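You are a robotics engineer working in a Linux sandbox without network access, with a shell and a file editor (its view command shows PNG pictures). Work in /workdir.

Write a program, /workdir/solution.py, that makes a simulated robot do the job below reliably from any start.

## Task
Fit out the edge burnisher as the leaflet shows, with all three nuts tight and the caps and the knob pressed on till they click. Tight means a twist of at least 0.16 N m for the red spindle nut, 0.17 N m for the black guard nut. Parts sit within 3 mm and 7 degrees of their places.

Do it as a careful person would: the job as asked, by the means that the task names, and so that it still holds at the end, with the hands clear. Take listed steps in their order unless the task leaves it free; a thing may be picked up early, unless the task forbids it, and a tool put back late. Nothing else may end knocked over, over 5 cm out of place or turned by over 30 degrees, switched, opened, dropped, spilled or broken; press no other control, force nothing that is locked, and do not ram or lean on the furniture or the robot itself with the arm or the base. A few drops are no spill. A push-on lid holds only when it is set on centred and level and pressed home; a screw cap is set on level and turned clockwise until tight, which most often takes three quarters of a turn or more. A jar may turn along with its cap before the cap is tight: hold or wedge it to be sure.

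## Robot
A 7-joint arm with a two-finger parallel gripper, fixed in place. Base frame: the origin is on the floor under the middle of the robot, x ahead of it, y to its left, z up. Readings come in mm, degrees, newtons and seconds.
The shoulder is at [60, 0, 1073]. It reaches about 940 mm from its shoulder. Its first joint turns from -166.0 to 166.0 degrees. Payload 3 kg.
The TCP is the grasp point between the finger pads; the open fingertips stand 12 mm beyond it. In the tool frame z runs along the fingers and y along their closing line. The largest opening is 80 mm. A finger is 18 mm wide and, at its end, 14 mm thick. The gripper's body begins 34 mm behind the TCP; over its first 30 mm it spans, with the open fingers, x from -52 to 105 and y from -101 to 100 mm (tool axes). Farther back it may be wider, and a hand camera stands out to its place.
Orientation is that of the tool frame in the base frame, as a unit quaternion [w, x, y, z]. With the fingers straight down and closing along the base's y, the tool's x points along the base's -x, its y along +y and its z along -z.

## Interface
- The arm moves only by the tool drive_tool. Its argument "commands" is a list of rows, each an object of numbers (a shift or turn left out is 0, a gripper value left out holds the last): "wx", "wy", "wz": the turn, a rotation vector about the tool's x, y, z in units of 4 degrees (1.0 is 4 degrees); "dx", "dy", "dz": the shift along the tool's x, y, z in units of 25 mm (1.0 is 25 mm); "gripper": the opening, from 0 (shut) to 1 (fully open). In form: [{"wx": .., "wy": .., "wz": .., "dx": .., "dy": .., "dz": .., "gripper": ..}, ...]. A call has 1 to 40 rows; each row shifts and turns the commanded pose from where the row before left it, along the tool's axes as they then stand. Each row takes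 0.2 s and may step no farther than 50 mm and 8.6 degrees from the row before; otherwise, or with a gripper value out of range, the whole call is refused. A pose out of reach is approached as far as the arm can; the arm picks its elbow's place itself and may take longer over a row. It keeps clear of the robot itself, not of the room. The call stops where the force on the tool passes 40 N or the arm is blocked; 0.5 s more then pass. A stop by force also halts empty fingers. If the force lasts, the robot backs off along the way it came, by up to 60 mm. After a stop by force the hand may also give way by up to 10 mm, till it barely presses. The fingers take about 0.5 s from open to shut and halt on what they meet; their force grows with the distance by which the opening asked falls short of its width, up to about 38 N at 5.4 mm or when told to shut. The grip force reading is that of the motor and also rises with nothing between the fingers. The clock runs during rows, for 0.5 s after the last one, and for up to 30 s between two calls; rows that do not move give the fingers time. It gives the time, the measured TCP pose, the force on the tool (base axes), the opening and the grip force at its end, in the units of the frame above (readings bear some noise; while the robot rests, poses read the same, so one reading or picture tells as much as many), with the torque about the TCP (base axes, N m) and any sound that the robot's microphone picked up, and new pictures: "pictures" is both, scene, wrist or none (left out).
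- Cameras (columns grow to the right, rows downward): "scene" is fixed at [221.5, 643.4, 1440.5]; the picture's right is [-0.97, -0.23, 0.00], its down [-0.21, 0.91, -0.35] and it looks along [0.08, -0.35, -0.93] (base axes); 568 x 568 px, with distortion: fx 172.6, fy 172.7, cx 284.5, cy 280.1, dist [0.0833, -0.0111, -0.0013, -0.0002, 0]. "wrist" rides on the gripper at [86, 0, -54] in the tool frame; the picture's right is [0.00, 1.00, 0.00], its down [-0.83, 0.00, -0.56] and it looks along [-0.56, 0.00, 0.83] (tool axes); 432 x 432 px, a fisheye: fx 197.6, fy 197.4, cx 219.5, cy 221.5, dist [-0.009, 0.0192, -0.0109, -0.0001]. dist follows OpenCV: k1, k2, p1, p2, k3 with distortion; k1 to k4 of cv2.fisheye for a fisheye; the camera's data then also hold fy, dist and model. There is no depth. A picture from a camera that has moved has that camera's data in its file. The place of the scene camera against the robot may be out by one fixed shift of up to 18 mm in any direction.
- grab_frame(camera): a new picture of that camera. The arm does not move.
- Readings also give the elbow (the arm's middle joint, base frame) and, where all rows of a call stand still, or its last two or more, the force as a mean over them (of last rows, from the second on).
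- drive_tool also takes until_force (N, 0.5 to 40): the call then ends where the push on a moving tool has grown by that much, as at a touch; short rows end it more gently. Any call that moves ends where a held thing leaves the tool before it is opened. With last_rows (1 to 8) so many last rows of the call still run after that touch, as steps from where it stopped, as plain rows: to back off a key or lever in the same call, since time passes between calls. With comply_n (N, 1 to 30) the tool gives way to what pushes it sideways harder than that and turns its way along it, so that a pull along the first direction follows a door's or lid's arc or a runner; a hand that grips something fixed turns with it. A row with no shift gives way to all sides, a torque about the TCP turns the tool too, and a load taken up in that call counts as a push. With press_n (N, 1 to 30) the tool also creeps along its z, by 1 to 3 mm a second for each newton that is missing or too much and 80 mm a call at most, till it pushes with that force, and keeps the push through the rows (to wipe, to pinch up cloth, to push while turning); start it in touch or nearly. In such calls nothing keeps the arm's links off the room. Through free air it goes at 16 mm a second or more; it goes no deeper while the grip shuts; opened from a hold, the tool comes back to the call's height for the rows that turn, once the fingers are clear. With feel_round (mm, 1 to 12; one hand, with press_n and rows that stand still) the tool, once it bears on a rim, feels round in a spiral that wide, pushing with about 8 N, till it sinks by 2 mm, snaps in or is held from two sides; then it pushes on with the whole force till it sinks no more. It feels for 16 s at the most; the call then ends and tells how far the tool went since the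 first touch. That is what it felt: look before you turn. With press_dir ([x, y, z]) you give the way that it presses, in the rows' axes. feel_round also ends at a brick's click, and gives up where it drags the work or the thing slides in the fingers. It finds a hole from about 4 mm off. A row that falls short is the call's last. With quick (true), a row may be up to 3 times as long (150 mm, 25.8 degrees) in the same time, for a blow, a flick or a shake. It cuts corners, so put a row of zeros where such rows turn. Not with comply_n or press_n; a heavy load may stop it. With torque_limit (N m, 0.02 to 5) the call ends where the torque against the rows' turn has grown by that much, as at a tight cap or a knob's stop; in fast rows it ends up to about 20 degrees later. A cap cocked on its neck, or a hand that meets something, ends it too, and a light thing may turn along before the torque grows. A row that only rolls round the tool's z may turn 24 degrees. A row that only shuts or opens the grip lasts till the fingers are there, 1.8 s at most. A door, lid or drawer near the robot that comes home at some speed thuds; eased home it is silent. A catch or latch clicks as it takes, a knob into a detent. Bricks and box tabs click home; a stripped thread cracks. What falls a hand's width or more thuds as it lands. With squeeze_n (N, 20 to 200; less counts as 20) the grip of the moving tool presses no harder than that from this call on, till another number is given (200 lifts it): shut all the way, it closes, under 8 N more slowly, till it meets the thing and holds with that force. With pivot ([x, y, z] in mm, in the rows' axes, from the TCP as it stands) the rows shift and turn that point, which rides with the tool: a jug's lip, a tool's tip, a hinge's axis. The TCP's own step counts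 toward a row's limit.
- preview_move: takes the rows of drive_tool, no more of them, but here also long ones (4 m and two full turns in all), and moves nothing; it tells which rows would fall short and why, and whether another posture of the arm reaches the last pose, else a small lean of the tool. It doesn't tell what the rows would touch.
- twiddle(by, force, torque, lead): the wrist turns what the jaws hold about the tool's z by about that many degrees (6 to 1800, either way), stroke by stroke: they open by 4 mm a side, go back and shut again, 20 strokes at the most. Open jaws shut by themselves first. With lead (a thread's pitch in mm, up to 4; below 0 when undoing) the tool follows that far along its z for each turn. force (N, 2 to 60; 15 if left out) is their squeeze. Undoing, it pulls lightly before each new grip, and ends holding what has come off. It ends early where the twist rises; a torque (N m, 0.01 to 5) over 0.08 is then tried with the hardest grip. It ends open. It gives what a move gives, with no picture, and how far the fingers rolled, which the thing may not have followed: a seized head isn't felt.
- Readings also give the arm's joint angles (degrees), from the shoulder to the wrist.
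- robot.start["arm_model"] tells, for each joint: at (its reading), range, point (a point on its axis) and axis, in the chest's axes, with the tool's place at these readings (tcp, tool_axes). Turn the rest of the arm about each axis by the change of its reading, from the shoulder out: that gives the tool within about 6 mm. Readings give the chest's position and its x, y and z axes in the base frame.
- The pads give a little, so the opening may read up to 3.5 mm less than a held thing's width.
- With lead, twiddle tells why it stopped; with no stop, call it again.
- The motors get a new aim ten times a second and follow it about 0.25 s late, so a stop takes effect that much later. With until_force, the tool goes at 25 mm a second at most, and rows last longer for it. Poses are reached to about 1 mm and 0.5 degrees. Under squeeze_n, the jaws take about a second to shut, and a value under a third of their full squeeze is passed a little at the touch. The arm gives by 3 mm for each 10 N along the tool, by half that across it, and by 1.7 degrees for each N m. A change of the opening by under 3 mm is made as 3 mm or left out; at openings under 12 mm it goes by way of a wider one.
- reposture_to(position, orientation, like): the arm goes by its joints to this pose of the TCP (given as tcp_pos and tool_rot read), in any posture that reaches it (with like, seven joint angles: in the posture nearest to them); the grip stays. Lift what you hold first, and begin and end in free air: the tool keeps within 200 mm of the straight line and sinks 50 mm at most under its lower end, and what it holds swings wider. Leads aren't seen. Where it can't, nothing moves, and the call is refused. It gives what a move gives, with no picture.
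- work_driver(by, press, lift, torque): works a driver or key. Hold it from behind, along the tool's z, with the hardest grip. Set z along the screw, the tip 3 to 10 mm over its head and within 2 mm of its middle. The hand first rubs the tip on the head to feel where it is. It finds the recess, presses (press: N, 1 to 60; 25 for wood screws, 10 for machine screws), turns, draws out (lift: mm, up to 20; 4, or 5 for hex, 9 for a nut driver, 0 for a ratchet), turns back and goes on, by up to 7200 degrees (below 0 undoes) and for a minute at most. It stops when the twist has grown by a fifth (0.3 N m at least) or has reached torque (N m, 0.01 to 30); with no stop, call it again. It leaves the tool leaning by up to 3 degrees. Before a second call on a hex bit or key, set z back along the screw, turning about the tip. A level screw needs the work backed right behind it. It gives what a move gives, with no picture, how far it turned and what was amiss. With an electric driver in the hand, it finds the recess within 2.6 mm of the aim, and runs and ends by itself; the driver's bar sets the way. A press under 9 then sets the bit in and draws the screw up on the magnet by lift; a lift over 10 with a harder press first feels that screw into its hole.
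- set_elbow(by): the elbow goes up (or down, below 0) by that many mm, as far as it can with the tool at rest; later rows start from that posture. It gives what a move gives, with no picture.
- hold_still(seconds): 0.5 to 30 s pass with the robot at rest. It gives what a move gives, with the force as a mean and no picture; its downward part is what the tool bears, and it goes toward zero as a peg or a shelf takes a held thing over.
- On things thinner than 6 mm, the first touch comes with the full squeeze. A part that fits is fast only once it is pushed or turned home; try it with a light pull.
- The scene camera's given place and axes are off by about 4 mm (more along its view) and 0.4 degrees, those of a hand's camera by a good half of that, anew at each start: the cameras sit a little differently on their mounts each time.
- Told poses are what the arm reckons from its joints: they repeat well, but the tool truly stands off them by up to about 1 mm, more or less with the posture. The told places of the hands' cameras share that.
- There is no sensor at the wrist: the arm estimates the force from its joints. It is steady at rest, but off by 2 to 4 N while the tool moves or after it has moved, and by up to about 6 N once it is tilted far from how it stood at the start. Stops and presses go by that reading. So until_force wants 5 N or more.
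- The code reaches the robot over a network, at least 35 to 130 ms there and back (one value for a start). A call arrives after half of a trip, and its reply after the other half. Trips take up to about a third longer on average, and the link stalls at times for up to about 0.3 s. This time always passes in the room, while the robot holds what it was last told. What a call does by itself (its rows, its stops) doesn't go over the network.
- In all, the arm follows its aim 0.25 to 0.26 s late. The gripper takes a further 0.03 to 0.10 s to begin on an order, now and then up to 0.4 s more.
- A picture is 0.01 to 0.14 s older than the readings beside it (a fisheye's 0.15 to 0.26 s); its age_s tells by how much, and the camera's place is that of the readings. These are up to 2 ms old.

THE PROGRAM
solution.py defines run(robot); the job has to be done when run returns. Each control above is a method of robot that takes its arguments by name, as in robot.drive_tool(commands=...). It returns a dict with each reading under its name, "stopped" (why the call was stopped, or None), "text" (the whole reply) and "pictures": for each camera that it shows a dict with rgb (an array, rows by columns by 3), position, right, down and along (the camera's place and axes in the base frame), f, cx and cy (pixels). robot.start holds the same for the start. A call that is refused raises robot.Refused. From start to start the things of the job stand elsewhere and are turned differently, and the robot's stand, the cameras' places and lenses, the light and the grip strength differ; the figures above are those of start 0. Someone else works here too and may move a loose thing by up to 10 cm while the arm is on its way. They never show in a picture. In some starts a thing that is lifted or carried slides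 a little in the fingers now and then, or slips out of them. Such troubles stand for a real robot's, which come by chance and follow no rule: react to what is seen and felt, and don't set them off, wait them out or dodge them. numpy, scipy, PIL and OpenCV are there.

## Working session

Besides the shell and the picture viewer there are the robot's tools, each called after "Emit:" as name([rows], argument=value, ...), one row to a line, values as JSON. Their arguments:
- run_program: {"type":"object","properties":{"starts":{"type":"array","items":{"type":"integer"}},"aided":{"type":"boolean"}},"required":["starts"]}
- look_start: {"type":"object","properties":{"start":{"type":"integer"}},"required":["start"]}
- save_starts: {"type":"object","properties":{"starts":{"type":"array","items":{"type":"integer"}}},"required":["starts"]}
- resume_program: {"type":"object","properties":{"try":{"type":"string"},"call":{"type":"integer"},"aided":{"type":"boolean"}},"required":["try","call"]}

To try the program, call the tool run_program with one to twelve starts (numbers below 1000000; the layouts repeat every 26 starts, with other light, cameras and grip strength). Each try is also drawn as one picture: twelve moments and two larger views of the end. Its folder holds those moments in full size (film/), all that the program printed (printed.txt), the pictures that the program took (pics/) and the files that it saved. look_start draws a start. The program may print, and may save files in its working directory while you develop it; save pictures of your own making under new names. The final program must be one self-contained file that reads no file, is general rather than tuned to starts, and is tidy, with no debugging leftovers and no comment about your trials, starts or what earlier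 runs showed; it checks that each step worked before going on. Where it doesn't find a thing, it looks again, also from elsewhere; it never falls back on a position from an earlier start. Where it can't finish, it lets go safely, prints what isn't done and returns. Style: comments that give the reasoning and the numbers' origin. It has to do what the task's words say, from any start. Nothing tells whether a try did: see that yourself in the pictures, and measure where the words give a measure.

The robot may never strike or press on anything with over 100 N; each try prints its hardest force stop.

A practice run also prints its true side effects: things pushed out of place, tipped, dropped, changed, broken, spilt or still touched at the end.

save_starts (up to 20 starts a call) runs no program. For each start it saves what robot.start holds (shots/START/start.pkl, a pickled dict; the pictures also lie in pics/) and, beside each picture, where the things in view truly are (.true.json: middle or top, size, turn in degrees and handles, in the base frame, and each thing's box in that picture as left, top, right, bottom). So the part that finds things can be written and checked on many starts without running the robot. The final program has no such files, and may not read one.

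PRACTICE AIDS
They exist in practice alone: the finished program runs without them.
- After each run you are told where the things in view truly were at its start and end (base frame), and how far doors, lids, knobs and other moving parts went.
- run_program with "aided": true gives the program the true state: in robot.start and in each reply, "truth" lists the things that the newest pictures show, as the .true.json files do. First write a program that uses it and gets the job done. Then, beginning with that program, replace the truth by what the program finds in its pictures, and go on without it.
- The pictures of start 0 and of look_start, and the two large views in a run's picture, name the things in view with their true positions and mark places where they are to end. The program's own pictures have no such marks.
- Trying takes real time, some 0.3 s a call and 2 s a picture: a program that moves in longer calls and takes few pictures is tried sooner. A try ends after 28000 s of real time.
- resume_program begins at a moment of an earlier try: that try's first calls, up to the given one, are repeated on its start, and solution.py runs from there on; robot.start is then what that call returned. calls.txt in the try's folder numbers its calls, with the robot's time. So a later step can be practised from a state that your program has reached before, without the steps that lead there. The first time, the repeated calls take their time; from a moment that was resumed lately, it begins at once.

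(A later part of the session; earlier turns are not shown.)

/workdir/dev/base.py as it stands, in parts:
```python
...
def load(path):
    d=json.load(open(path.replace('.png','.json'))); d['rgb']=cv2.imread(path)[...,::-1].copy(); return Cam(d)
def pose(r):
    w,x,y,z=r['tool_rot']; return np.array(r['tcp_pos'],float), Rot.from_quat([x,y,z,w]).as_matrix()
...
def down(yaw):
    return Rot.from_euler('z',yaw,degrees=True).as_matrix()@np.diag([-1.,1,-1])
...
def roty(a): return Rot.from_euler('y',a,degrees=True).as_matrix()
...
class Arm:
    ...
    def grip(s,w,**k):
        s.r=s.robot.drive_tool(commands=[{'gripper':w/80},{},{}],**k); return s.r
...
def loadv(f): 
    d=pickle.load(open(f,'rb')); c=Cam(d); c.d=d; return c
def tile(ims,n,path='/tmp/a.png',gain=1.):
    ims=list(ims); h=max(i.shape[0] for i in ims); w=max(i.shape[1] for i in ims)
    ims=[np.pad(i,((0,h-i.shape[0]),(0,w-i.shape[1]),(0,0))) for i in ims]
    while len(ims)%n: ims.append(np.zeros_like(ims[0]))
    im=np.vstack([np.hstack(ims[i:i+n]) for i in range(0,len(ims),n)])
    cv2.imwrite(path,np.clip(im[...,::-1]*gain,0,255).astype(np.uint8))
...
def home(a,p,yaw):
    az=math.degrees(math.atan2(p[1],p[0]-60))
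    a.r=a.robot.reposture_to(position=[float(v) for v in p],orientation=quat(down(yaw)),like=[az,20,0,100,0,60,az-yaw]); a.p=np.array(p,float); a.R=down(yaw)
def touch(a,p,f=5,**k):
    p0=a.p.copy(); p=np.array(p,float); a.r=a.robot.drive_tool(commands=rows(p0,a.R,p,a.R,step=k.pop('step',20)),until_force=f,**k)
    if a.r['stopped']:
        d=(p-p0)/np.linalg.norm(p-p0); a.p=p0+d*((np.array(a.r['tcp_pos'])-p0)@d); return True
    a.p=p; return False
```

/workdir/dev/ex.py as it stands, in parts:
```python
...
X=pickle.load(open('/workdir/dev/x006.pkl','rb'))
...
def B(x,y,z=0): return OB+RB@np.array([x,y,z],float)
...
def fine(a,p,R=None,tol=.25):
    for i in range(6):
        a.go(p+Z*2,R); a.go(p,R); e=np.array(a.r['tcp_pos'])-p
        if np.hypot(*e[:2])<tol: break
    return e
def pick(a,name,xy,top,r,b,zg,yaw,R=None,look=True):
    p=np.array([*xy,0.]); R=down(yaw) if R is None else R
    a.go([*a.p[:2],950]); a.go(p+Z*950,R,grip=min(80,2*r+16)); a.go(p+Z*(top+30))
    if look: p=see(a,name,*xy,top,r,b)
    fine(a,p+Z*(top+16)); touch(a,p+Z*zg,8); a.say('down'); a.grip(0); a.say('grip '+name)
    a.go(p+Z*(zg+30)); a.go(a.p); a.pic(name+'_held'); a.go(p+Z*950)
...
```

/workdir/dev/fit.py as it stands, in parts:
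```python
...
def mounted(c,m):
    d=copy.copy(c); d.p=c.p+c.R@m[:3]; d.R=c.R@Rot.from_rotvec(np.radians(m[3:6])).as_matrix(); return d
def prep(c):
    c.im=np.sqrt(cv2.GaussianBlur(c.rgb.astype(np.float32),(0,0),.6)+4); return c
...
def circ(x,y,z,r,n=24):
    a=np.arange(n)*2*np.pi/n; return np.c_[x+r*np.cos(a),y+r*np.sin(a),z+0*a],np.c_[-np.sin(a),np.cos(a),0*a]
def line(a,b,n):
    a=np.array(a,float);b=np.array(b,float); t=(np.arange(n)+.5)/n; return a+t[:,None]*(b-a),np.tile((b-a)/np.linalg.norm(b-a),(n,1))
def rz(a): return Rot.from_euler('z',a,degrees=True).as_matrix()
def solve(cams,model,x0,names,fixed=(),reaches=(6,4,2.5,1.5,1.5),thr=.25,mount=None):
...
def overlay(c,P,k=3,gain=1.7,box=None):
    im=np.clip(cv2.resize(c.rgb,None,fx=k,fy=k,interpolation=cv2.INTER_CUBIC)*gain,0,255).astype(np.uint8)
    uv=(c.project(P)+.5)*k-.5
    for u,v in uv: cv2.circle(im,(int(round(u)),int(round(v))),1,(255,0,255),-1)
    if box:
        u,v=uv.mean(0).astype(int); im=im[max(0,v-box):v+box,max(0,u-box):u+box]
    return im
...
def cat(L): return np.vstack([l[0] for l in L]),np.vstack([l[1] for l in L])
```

View /tmp/a.png

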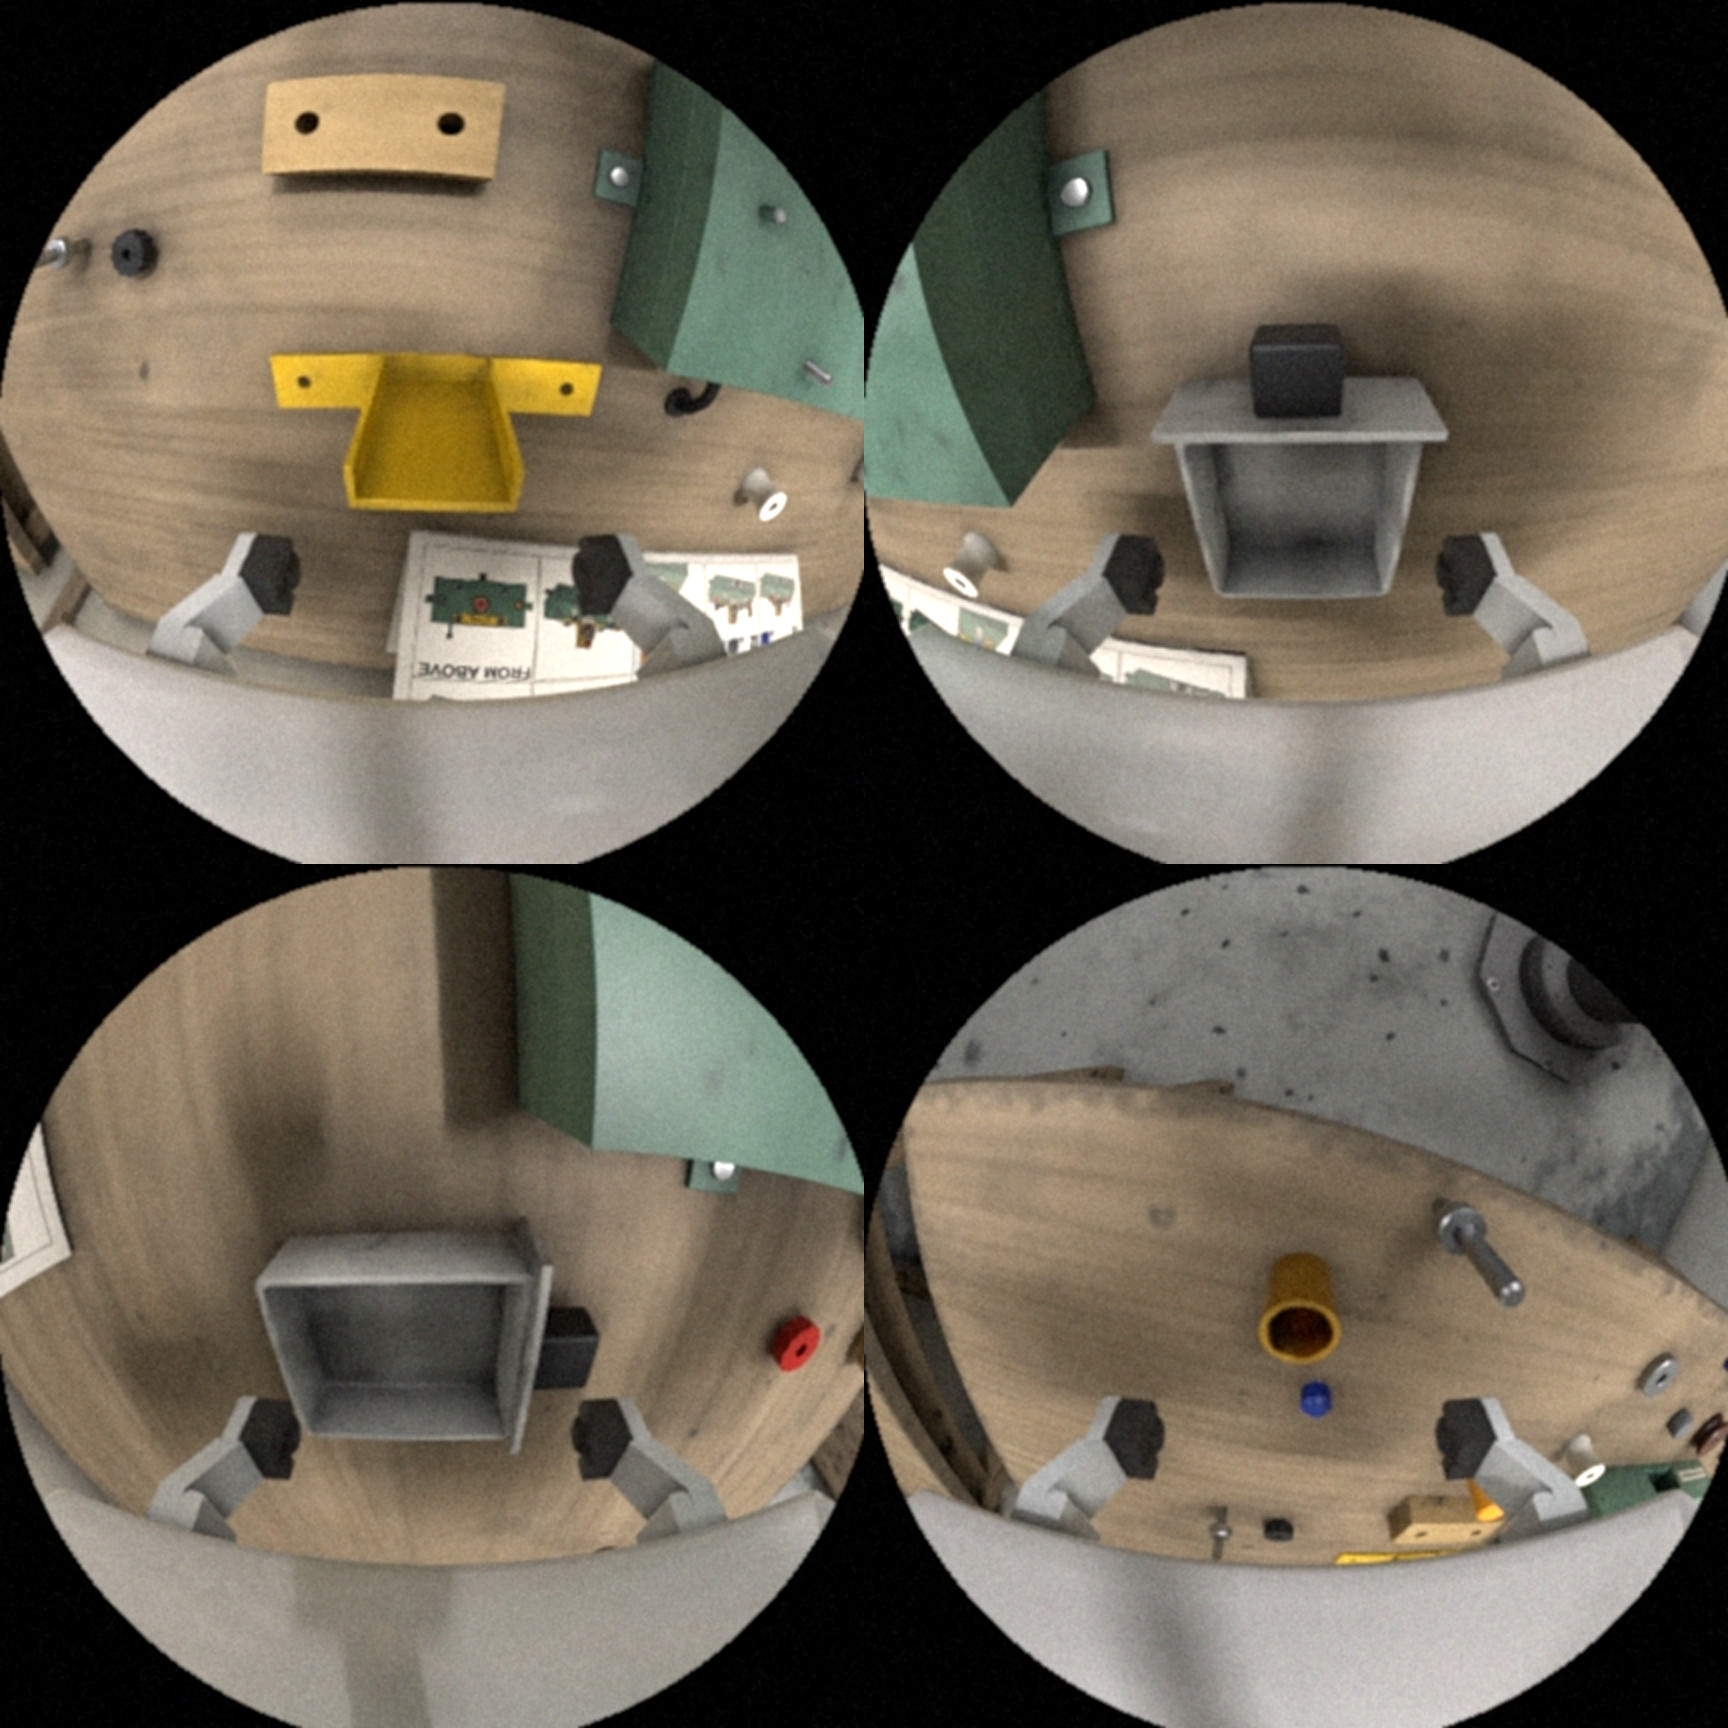

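```bash
cd /workdir; cat >> dev/ex.py <<'E'
def guard_model(v,c):
    L=[circ(s*68,0,3,3.75,16) for s in (1,-1)]
    for s in (1,-1): L+=[line([s*85,-13,3],[s*85,13,3],8),line([s*34,-15,3],[s*83,-15,3],10),line([s*45,15,3],[s*83,15,3],10)]
    P,T=cat(L); R=rz(v['a']); return P@R.T+[v['x'],v['y'],v['z']],T@R.T
def extra(r):
    return [l for l in r['text'].split('\n') if l.split(':')[0] not in ('time','tcp_pos','tool_rot','contact_force','wrist_torque','gripper_width','grasp_force','joint angles','elbow','chest position','chest axes')]
E
cat > solution.py <<'E'
import sys; sys.path.insert(0,'/workdir/dev')
from ex import *
def run(robot):
    a=Arm(robot); a.go([*a.p[:2],1000],grip=72)
    g=dict(x=776,y=376,z=740,a=-41); p=np.array([776,376,0.])+rz(-41)@[0,-7,0]
    home(a,p+Z*1000,49); a.go(p+Z*900); a.go(p+Z*860); a.go(a.p); c=prep(a.pic('guard'))
    v=solve([c],guard_model,dict(**g,**M),['x','y','a'],reaches=(4,3,2,1.5))
    cv2.imwrite('g0.png',overlay(mounted(c,m),guard_model(v,c)[0])[...,::-1])
    p=np.array([v['x'],v['y'],0.])+rz(v['a'])@[0,-7,0]; R=down(v['a']+90)
    fine(a,p+Z*850,R); touch(a,p+Z*822,8); a.say('down'); a.grip(0); a.say('grip')
    a.go(p+Z*862); a.go(a.p); c=prep(a.pic('held')); pt,Rt=pose(a.r)
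    v['z']=780; w=solve([c],guard_model,v,['x','y','a','z'],reaches=(4,3,2,1.5))
    cv2.imwrite('g1.png',overlay(mounted(c,m),guard_model(w,c)[0])[...,::-1])
    off=Rt.T@(np.array([w['x'],w['y'],w['z']])-pt); print('off',off)
    a.go(p+Z*1010); R=down(X['a']+90+(v['a']-w['a'])); t=B(0,52.4)-R@off
    a.go([*t[:2],1010],R); a.go(t+Z*40); fine(a,t+Z*24); a.go(a.p); c=prep(a.pic('over'))
    w=solve([c],guard_model,dict(w,x=B(0,52.4)[0],y=B(0,52.4)[1],z=824,a=X['a']),['x','y','a','z'],reaches=(4,3,2,1.5)); print(B(0,52.4))
    touch(a,t-Z*4,6); a.say('put'); print(t); a.pic('in')
    a.grip(70); a.go([*a.p[:2],960]); a.pic('done')
    # right nut
    home(a,np.array([840,210,960.]),14)
    pick(a,'nut',(840,210),755,11.9,2.4,754,14)
    a.say()
E
```

```text
(no output)
```

Emit:
resume_program(try="010_start0", call=284)

```text
start 0: the program crashed; ended at 400 s after 2 calls; force stops 0; side effects: none; picture: runs/012_start0/film.png
truly, at the start (base frame, mm): steel drive collar middle [521.0, 209.0, 745.0], turned -31.0 degrees; white felt wheel middle [315.0, 477.0, 748.0], turned 31.0 degrees; brass wheel spacer middle [150.0, 783.0, 745.0], turned -28.0 degrees; dark wide-groove wheel middle [400.0, 409.0, 751.0], turned 95.0 degrees; pale three-groove wheel middle [213.0, 500.0, 751.0], turned -117.0 degrees; black top flange middle [380.0, 313.0, 744.0], turned 64.0 degrees; grey dust pan middle [442.0, 687.0, 757.0], turned -47.0 degrees; yellow guard middle [776.0, 376.0, 786.0], turned -41.0 degrees; steel guide axle middle [867.0, 169.0, 773.0], turned -64.0 degrees; white guide spool middle [634.0, 589.0, 756.0], turned -153.0 degrees; steel guide axle middle [642.0, 18.0, 773.0], turned -50.0 degrees; white guide spool middle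 [595.0, 252.0, 756.0], turned -173.0 degrees; brass wax socket middle [708.0, 20.0, 758.0], turned 76.0 degrees; orange wax stick middle [672.0, 188.0, 766.0], turned 105.0 degrees; red spindle nut middle [300.0, 573.0, 747.0], turned 13.0 degrees; black guard nut middle [864.0, 77.0, 747.0], turned -113.0 degrees
truly, at the end (base frame, mm): white felt wheel middle [532.0, 462.0, 818.0], turned 23.0 degrees; dark wide-groove wheel middle [533.0, 462.0, 847.0], turned 90.0 degrees; pale three-groove wheel middle [533.0, 462.0, 869.0], turned -115.0 degrees; black top flange middle [532.0, 461.0, 884.0], turned 66.0 degrees; grey dust pan middle [442.0, 687.0, 757.0], turned -47.0 degrees; yellow guard middle [776.0, 376.0, 786.0], turned -41.0 degrees; steel guide axle middle [867.0, 169.0, 773.0], turned -64.0 degrees; white guide spool middle [634.0, 589.0, 756.0], turned -153.0 degrees; white guide spool middle [595.0, 252.0, 756.0], turned -173.0 degrees; orange wax stick middle [672.0, 188.0, 766.0], turned 105.0 degrees; red spindle nut middle [532.0, 462.0, 897.0], turned 18.0 degrees; blue axle cap middle [410.0, 276.0, 746.0], turned 175.0 degrees; blue axle cap middle [735.0, 83.0, 746.0], turned 96.0 degrees; black guard nut middle [840.0, 210.0, 747.0], turned -20.0 degrees; grey speed knob middle [473.0, 318.0, 748.0], turned -159.0 degrees; axle block middle [714.0, 269.0, 753.0], turned -45.0 degrees
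Traceback (most recent call last):
  File "solution.py", line 6, in run
    home(a,p+Z*1000,49); a.go(p+Z*900); a.go(p+Z*860); a.go(a.p); c=prep(a.pic('guard'))
    ~~~~^^^^^^^^^^^^^^^
  File "/workdir/dev/base.py", line 93, in home
    a.r=a.robot.reposture_to(position=[float(v) for v in p],orientation=quat(down(yaw)),like=[az,20,0,100,0,60,az-yaw]); a.p=np.array(p,float); a.R=down(yaw)
        ~~~~~~~~~~~~~~~~~~~~^^^^^^^^^^^^^^^^^^^^^^^^^^^^^^^^^^^^^^^^^^^^^^^^^^^^^^^^^^^^^^^^^^^^^^^^^^^^^^^^^^^^^^^^^^^
Refused: it found no way there; nothing moved
```

```bash
cd /workdir; python3 - <<'E'
import sys; sys.path.insert(0,'dev')
from base import *
tile([load(f'shots/{i}/pics/000_wrist.png').rgb for i in range(20)],5,gain=1.2)
tile([cv2.resize(load(f'shots/{i}/pics/000_scene.png').rgb,(432,432),interpolation=cv2.INTER_AREA) for i in range(20)],5,'/tmp/b.png',gain=1.2)
s=pickle.load(open('shots/0/start.pkl','rb')); print(s['arm_model']); print(s.keys())
E
python3 dev/lay.py 2>/dev/null | cut -c1-200
```

```text
{'at': [8.15, -49.9, 35.58, 141.94, 26.67, 82.86, 29.37], 'range': [[-164.0, 164.0], [-99.0, 99.0], [-164.0, 164.0], [6.0, 174.0], [-164.0, 164.0], [-33.0, 179.0], [-209.0, 119.0]], 'point': [[60.0, 0.0, 0.0], [60.0, 0.0, 0.0], [-179.3, -34.3, 203.5], [-143.3, 19.4, 254.9], [178.7, 242.8, 280.5], [178.7, 242.8, 280.5], [255.4, 286.0, 173.6]], 'axis': [[0.0, 0.0, 1.0], [-0.1418, 0.9899, 0.0], [-0.7572, -0.1085, 0.6441], [-0.4864, 0.7519, -0.4451], [0.865, 0.4863, -0.1237], [-0.49, 0.8717, 0.0003], [0.0003, 0.0006, -1.0]], 'slides': [False, False, False, False, False, False, False], 'tcp': [255.5, 286.1, 73.6], 'tool_axes': [[-1.0, 0.0005, -0.0003], [0.0005, 1.0, 0.0006], [0.0003, 0.0006, -1.0]]}
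dict_keys(['stopped', 'text', 'time', 'tcp_pos', 'tool_rot', 'contact_force', 'wrist_torque', 'gripper_width', 'grasp_force', 'joint angles', 'elbow', 'chest position', 'chest axes', 'pictures', 'arm_model'])
0 base 535 458 660 rel 0 near (448, 'flange') far [(809, 'guard'), (822, 'spool'), (825, 'axle')] box [-501. -231.] [503. 163.] [ 5. -1.] {0}
1 base 558 229 548 rel -24 near (291, 'stick') far [(780, 'pan'), (851, 'wheel'), (862, 'nut')] box [-539. -218.] [391. 173.] [-38.  77.] {0}
2 base 503 94 453 rel -11 near (262, 'axle') far [(621, 'spool'), (622, 'axle'), (657, 'wheel')] box [-490. -215.] [549. 177.] [ 141. -118.] {0}
3 base 645 96 593 rel -8 near (399, 'spool') far [(760, 'collar'), (840, 'guard'), (874, 'wheel')] box [-471. -208.] [438. 194.] [-164. -175.] {0}
4 base 614 84 561 rel -7 near (404, 'flange') far [(728, 'nut'), (784, 'nut'), (817, 'pan')] box [-402. -230.] [468. 176.] [-99.  15.] {0}
5 base 501 425 612 rel 1 near (402, 'spool') far [(764, 'pan'), (783, 'guard'), (858, 'wheel')] box [-454. -213.] [426. 144.] [174. 141.] {0}
6 base 359 485 570 rel -14 near (375, 'socket') far [(825, 'wheel'), (831, 'axle'), (858, 'pan')] box [-511. -202.] [500. 272.] [-6. 12.] {0}
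7 base 466 469 621 rel -5 near (430, 'socket') far [(779, 'flange'), (800, 'wheel'), (835, 'axle')] box [-474. -211.] [431. 159.] [-151.   88.] {0}
8 base 469 380 558 rel 1 near (395, 'spool') far [(765, 'cap'), (775, 'axle'), (781, 'spacer')] box [-513. -223.] [461. 157.] [-10.  79.] {0}
9 base 568 357 621 rel 8 near (441, 'spacer') far [(793, 'spool'), (797, 'spool'), (884, 'guard')] box [-460. -210.] [479. 145.] [ 96. 159.] {0}
10 base 483 501 655 rel -3 near (456, 'cap') far [(805, 'pan'), (818, 'wheel'), (888, 'guard')] box [-523. -212.] [550. 151.] [140.   5.] {0}
11 base 511 417 614 rel 2 near (431, 'cap') far [(753, 'stick'), (790, 'wheel'), (794, 'wheel')] box [-549. -219.] [423. 149.] [  -4. -159.] {0}
12 base 710 -50 652 rel 5 near (454, 'spool') far [(755, 'pan'), (760, 'nut'), (773, 'axle')] box [-444. -224.] [461. 109.] [  67. -177.] {0}
13 base 496 491 657 rel -3 near (476, 'nut') far [(782, 'axle'), (836, 'wheel'), (889, 'guard')] box [-465. -205.] [453. 207.] [ -94. -136.] {0}
14 base 556 342 603 rel -34 near (362, 'stick') far [(790, 'spacer'), (796, 'flange'), (857, 'pan')] box [-440. -207.] [447. 127.] [146. -30.] {0}
15 base 430 423 562 rel -5 near (381, 'spool') far [(806, 'spacer'), (823, 'wheel'), (877, 'guard')] box [-368. -181.] [422. 290.] [-2.  1.] {0}
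16 base 398 533 631 rel -12 near (445, 'stick') far [(792, 'guard'), (800, 'nut'), (803, 'pan')] box [-371. -214.] [508. 153.] [ -3. -94.] {0}
17 base 496 421 606 rel 1 near (402, 'socket') far [(780, 'flange'), (781, 'pan'), (885, 'spool')] box [-376. -206.] [552. 170.] [-62. -62.] {0}
18 base 521 333 569 rel 9 near (365, 'flange') far [(723, 'stick'), (727, 'socket'), (763, 'cap')] box [-502. -205.] [427. 151.] [-161. -109.] {0}
19 base 361 491 576 rel -18 near (436, 'nut') far [(744, 'axle'), (763, 'axle'), (793, 'wheel')] box [-442. -163.] [427. 210.] [ 11. 141.] {0}
```

View /tmp/a.png

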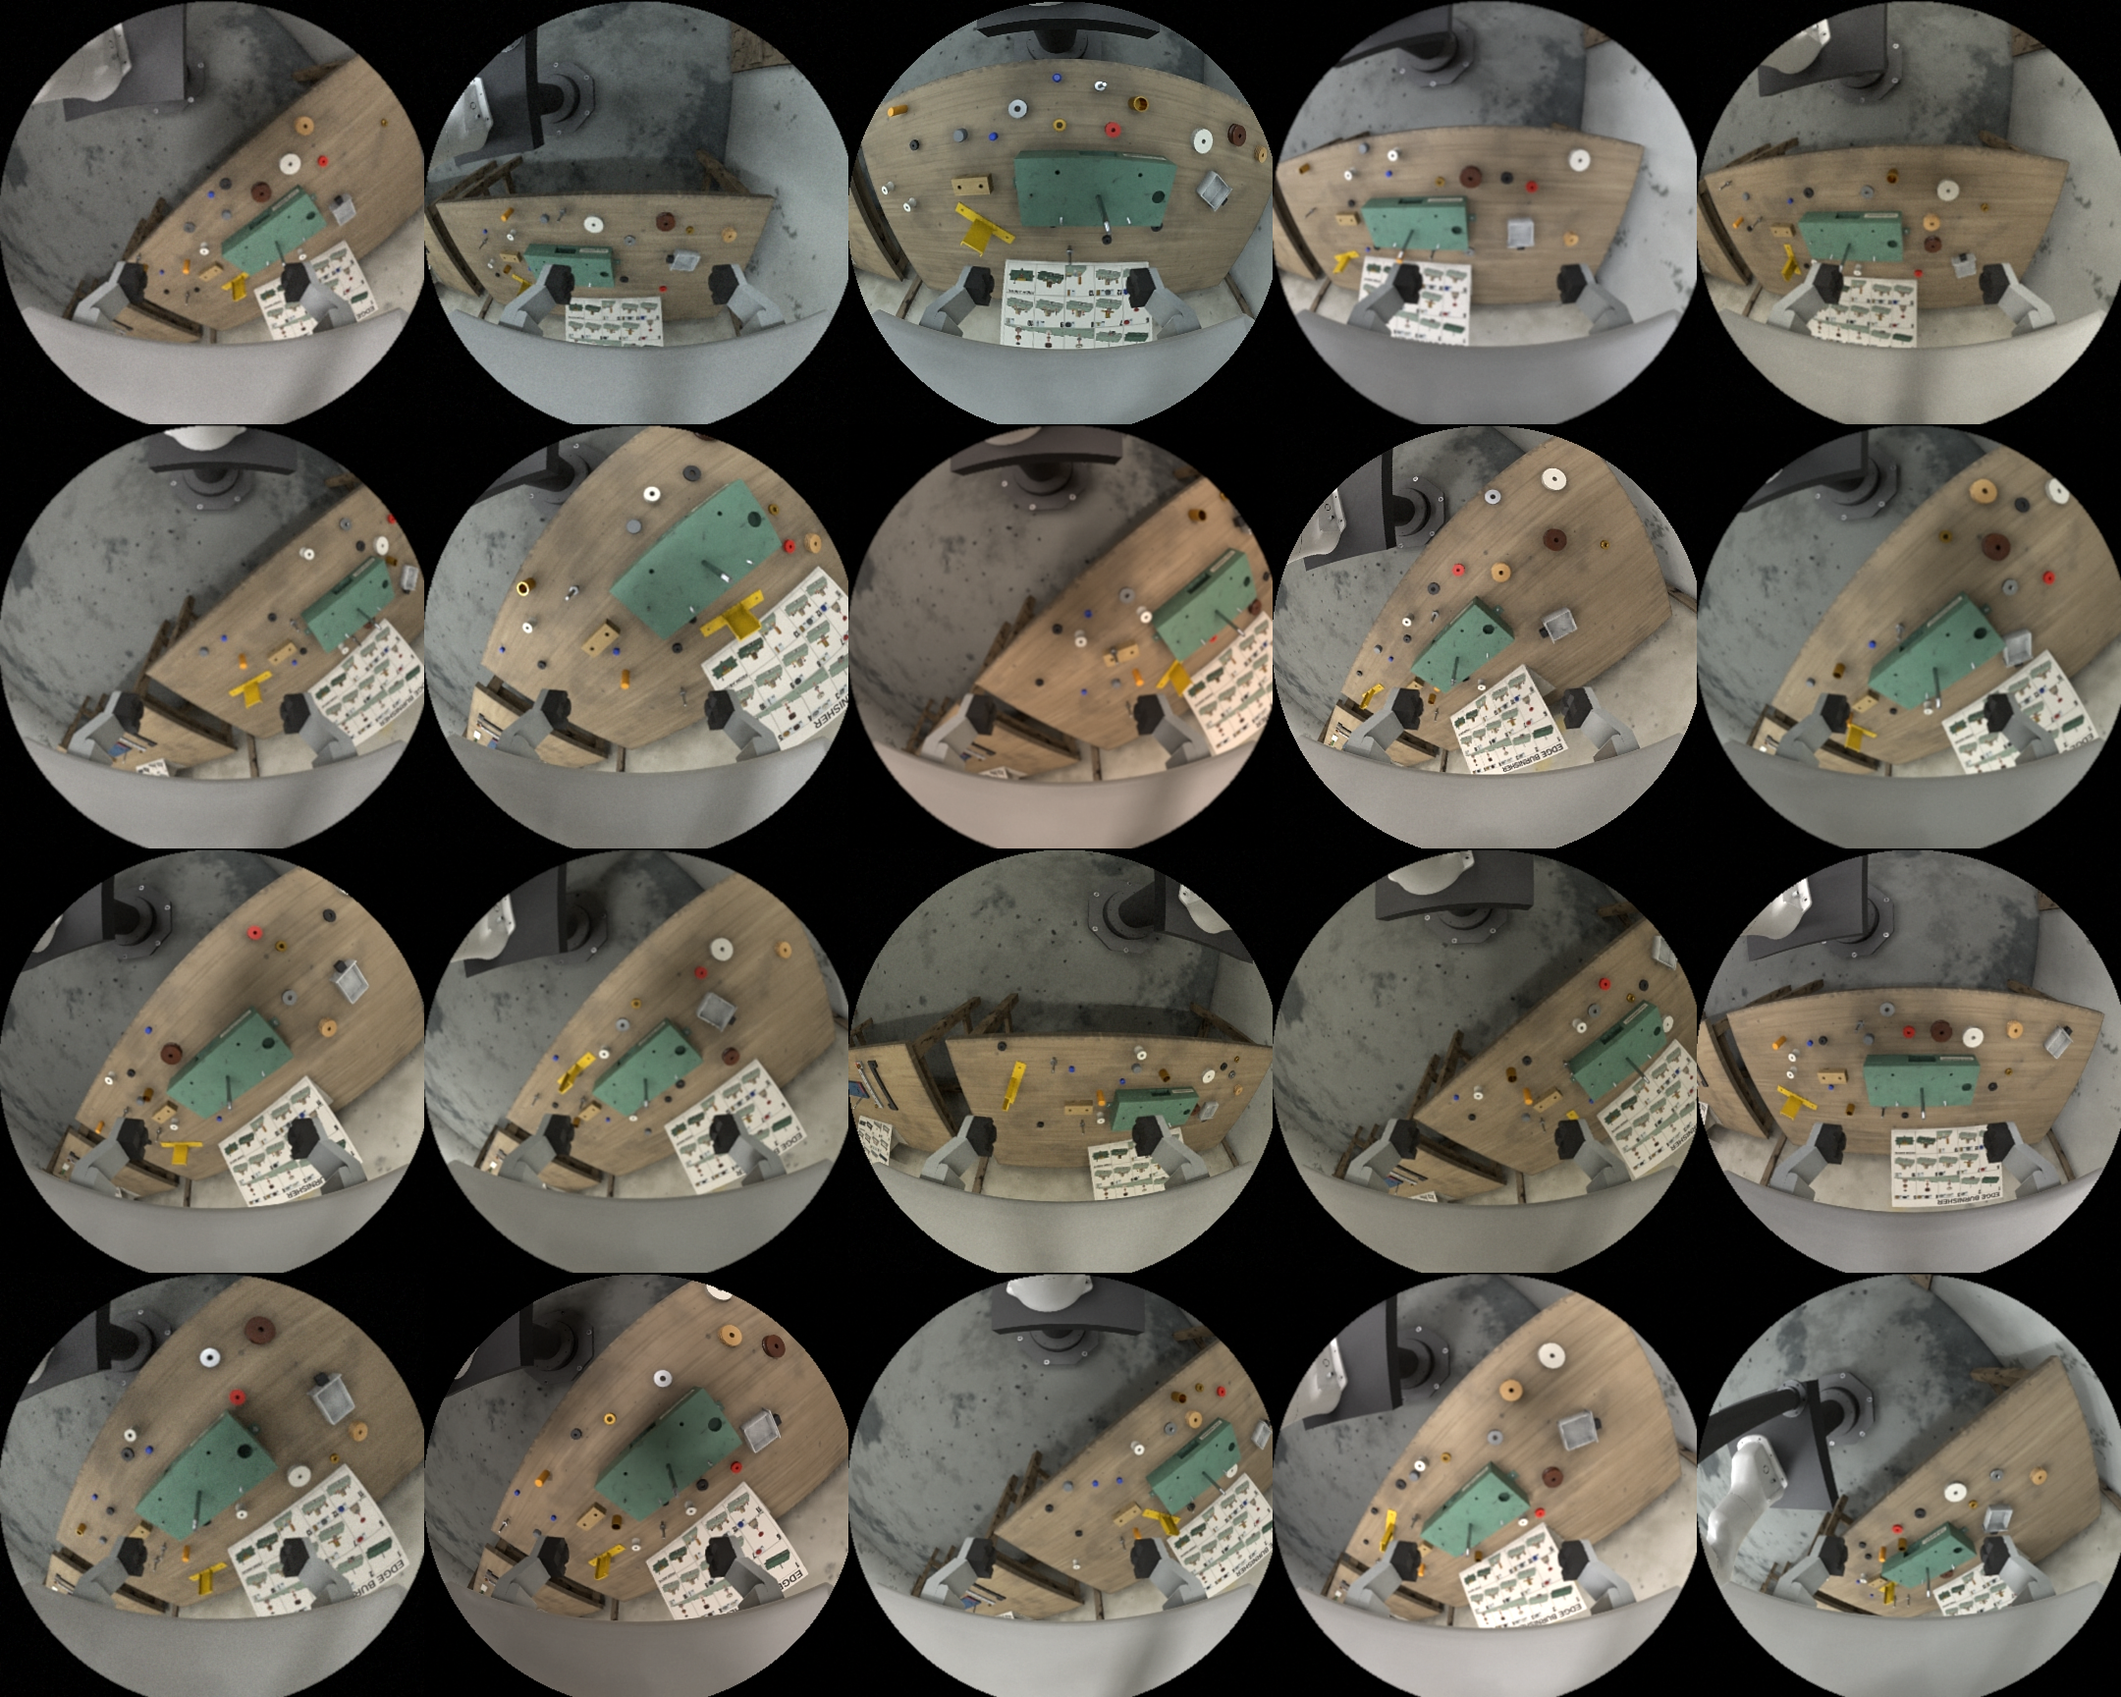

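View /tmp/b.png

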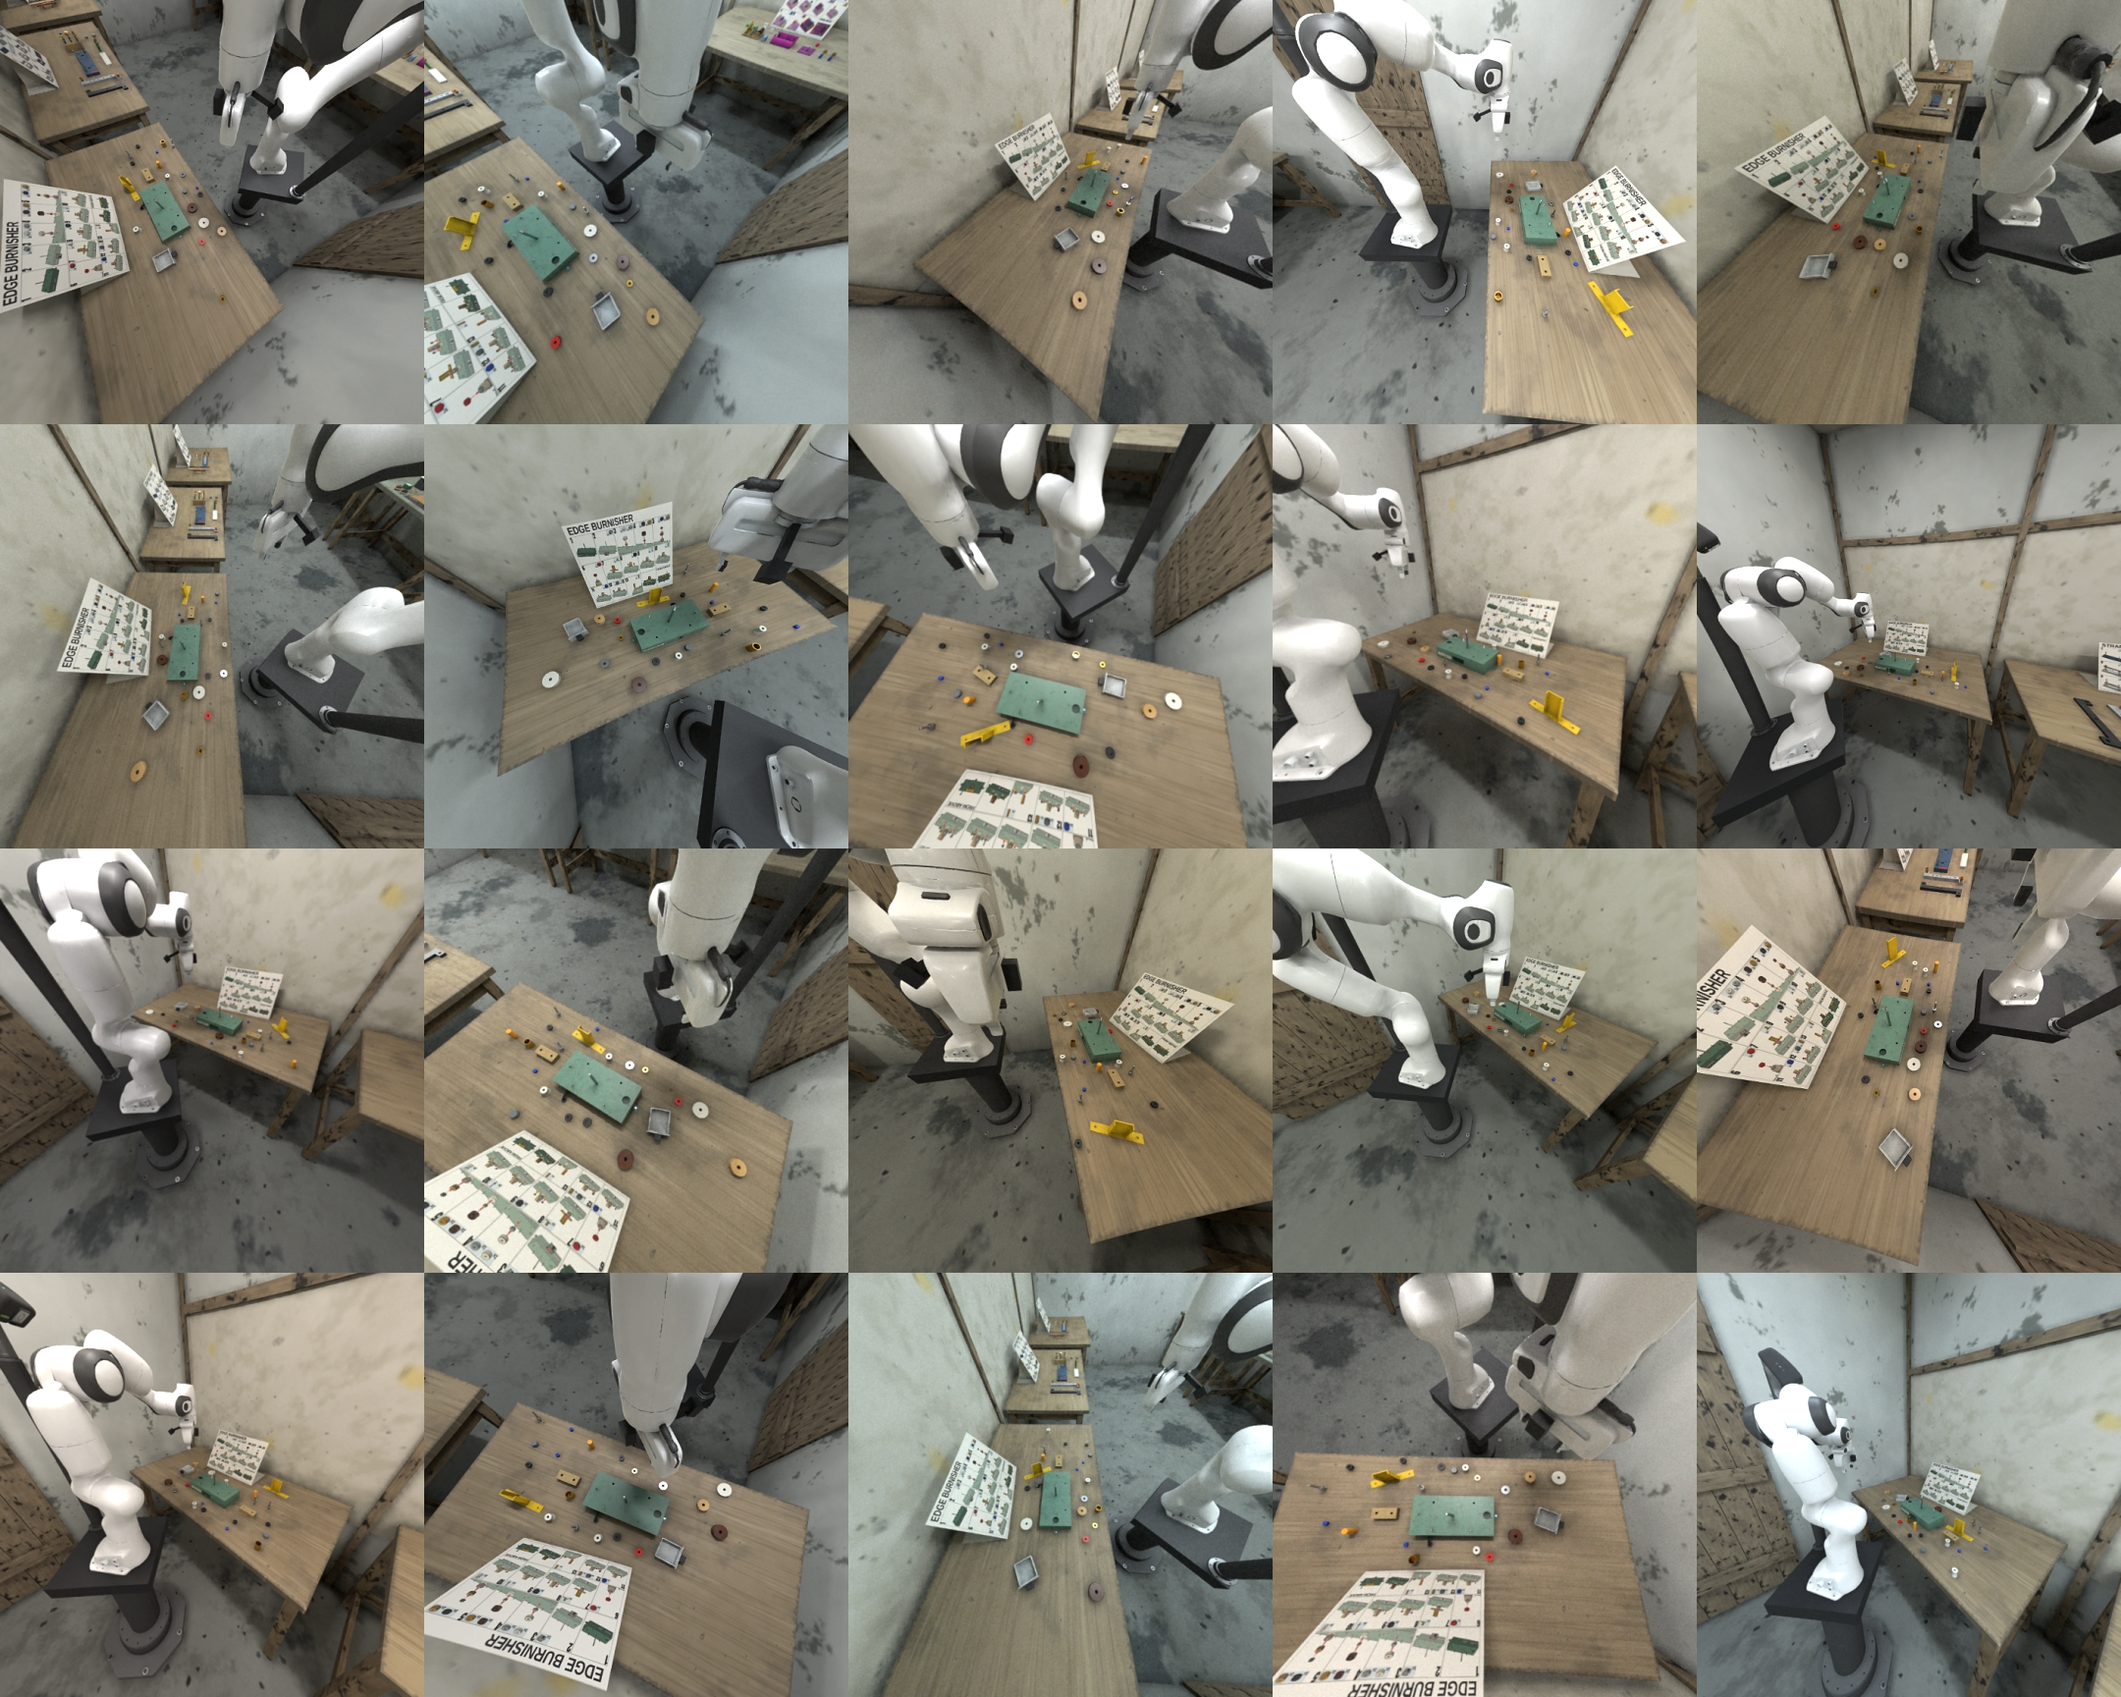

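```bash
cd /workdir; cat > solution.py <<'E'
import sys; sys.path.insert(0,'/workdir/dev')
from ex import *
def run(robot):
    a=Arm(robot); a.go([*a.p[:2],1000],grip=72); L=roty(-20)
    g=dict(x=776,y=376,z=740,a=-41); p=np.array([776,376,0.])+rz(-41)@[0,-7,0]
    home(a,np.array([680,340,980.]),49); a.go(p+Z*940,down(49)@L); a.go(p+Z*860); a.go(a.p); c=prep(a.pic('guard'))
    v=solve([c],guard_model,dict(**g,**M),['x','y','a'],reaches=(4,3,2,1.5))
    cv2.imwrite('g0.png',overlay(mounted(c,m),guard_model(v,c)[0])[...,::-1])
    p=np.array([v['x'],v['y'],0.])+rz(v['a'])@[0,-7,0]; R=down(v['a']+90)@L
    fine(a,p+Z*850,R); touch(a,p+Z*822,8); a.say('down'); a.grip(0); a.say('grip')
    a.go(p+Z*862); a.go(a.p); c=prep(a.pic('held')); pt,Rt=pose(a.r)
    v['z']=780; w=solve([c],guard_model,v,['x','y','a','z'],reaches=(4,3,2,1.5))
    cv2.imwrite('g1.png',overlay(mounted(c,m),guard_model(w,c)[0])[...,::-1])
    off=Rt.T@(np.array([w['x'],w['y'],w['z']])-pt); print('off',off)
    a.go(p+Z*940); a.go([680,380,1010]); R=down(X['a']+90+(v['a']-w['a']))@L; t=B(0,52.4)-R@off
    a.go([*t[:2],1010],R); a.go(t+Z*40); fine(a,t+Z*24); a.go(a.p); c=prep(a.pic('over'))
    w=solve([c],guard_model,dict(w,x=B(0,52.4)[0],y=B(0,52.4)[1],z=824,a=X['a']),['x','y','a','z'],reaches=(4,3,2,1.5)); print(B(0,52.4))
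    touch(a,t-Z*4,6); a.say('put'); print(t); a.pic('in')
    a.grip(70); a.go([*a.p[:2],960]); a.pic('done')
    a.go([700,300,960],down(14)@roty(-25))
    pick(a,'nut',(840,210),755,11.9,2.4,755,14,R=down(14)@roty(-25))
    a.say()
E
```

```text
(no output)
```

Emit:
resume_program(try="010_start0", call=284)

```text
start 0: the program ran to its end; ended at 448 s after 54 calls; force stops 0; side effects: eb wing1 is still touched; picture: runs/013_start0/film.png
truly, at the start (base frame, mm): steel drive collar middle [521.0, 209.0, 745.0], turned -31.0 degrees; white felt wheel middle [315.0, 477.0, 748.0], turned 31.0 degrees; brass wheel spacer middle [150.0, 783.0, 745.0], turned -28.0 degrees; dark wide-groove wheel middle [400.0, 409.0, 751.0], turned 95.0 degrees; pale three-groove wheel middle [213.0, 500.0, 751.0], turned -117.0 degrees; black top flange middle [380.0, 313.0, 744.0], turned 64.0 degrees; grey dust pan middle [442.0, 687.0, 757.0], turned -47.0 degrees; yellow guard middle [776.0, 376.0, 786.0], turned -41.0 degrees; steel guide axle middle [867.0, 169.0, 773.0], turned -64.0 degrees; white guide spool middle [634.0, 589.0, 756.0], turned -153.0 degrees; steel guide axle middle [642.0, 18.0, 773.0], turned -50.0 degrees; white guide spool middle [595.0, 252.0, 756.0], turned -173.0 degrees; brass wax socket middle [708.0, 20.0, 758.0], turned 76.0 degrees; orange wax stick middle [672.0, 188.0, 766.0], turned 105.0 degrees; red spindle nut middle [300.0, 573.0, 747.0], turned 13.0 degrees; black guard nut middle [864.0, 77.0, 747.0], turned -113.0 degrees
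truly, at the end (base frame, mm): white felt wheel middle [532.0, 462.0, 818.0], turned 23.0 degrees; dark wide-groove wheel middle [533.0, 462.0, 847.0], turned 90.0 degrees; pale three-groove wheel middle [533.0, 462.0, 869.0], turned -115.0 degrees; black top flange middle [532.0, 461.0, 884.0], turned 66.0 degrees; grey dust pan middle [442.0, 687.0, 757.0], turned -47.0 degrees; yellow guard middle [568.0, 498.0, 846.0], turned -45.0 degrees; steel guide axle middle [867.0, 169.0, 773.0], turned -64.0 degrees; white guide spool middle [634.0, 589.0, 756.0], turned -153.0 degrees; steel guide axle middle [642.0, 18.0, 773.0], turned -50.0 degrees; white guide spool middle [595.0, 252.0, 756.0], turned -173.0 degrees; brass wax socket middle [708.0, 20.0, 758.0], turned 76.0 degrees; orange wax stick middle [672.0, 188.0, 766.0], turned 105.0 degrees; red spindle nut middle [532.0, 462.0, 897.0], turned 18.0 degrees; black guard nut middle [864.0, 77.0, 747.0], turned -113.0 degrees; black guard nut middle [840.0, 210.0, 942.0], turned -20.0 degrees; grey speed knob middle [473.0, 318.0, 748.0], turned -159.0 degrees
n 86 mad 0.335 {'x': 776.44, 'y': 375.02, 'a': -41.49}
down 413.3 [772.1, 369.2, 821.8] F [1.3, 1.3, 2.0] M [-0.18, 0.05, 0.08] w 72.4 0.1  {}
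grip 414.7 [771.9, 369.4, 821.9] F [0.7, 1.6, 1.8] M [-0.01, 0.09, -0.05] w 54.0 38.1  {}
n 75 mad 0.308 {'x': 776.68, 'y': 373.24, 'a': -40.99, 'z': 780.9}
off [21.7757924  -0.92115668 78.35279815]
n 70 mad 0.272 {'x': 567.76, 'y': 497.19, 'a': -45.29, 'z': 823.49}
[567.96739796 496.87071099 800.        ]
put 428.6 [563.0, 493.5, 881.9] F [0.9, -0.1, 2.6] M [-0.27, 0.07, 0.15] w 54.0 37.8 stopped in row 2: the force on the tool changed by as much a {}
[562.7998881  493.09099394 881.07530588]
n 69 mad 0.179 {'x': 840.5, 'y': 209.77}
down 443.3 [840.7, 209.7, 755.1] F [1.0, 2.5, 2.5] M [-0.22, 0.17, 0.11] w 40.0 0.0  {}
grip nut 444.7 [840.6, 209.7, 755.0] F [1.0, 2.5, 2.4] M [-0.22, 0.18, 0.11] w 24.1 38.0  {}
 447.6 [840.4, 210.2, 949.2] F [0.8, 0.3, 0.4] M [-0.03, 0.15, 0.03] w 24.1 38.0  {}
```

```bash
cd /workdir; python3 - <<'E'
import sys; sys.path.insert(0,'dev')
from base import *
import glob
fs=sorted(glob.glob('runs/013_start0/v*.pkl')); print(fs)
ims=[cv2.imread(f'runs/013_start0/g{i}.png')[...,::-1] for i in (0,1)]
ims=[cv2.resize(i,(648,648),interpolation=cv2.INTER_AREA)/1.5 for i in ims]
tile(ims+[cv2.resize(loadv(f).rgb,None,fx=1.5,fy=1.5,interpolation=cv2.INTER_CUBIC) for f in fs[3:]],3,gain=1.5)
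E
tail -3 runs/013_start0/calls.txt
```

```text
['runs/013_start0/v000_guard.pkl', 'runs/013_start0/v001_held.pkl', 'runs/013_start0/v002_over.pkl', 'runs/013_start0/v003_in.pkl', 'runs/013_start0/v004_done.pkl', 'runs/013_start0/v005_nut.pkl', 'runs/013_start0/v006_nut_held.pkl']
336 446.2 s drive_tool
337 446.2 s grab_frame
338 447.6 s drive_tool
```

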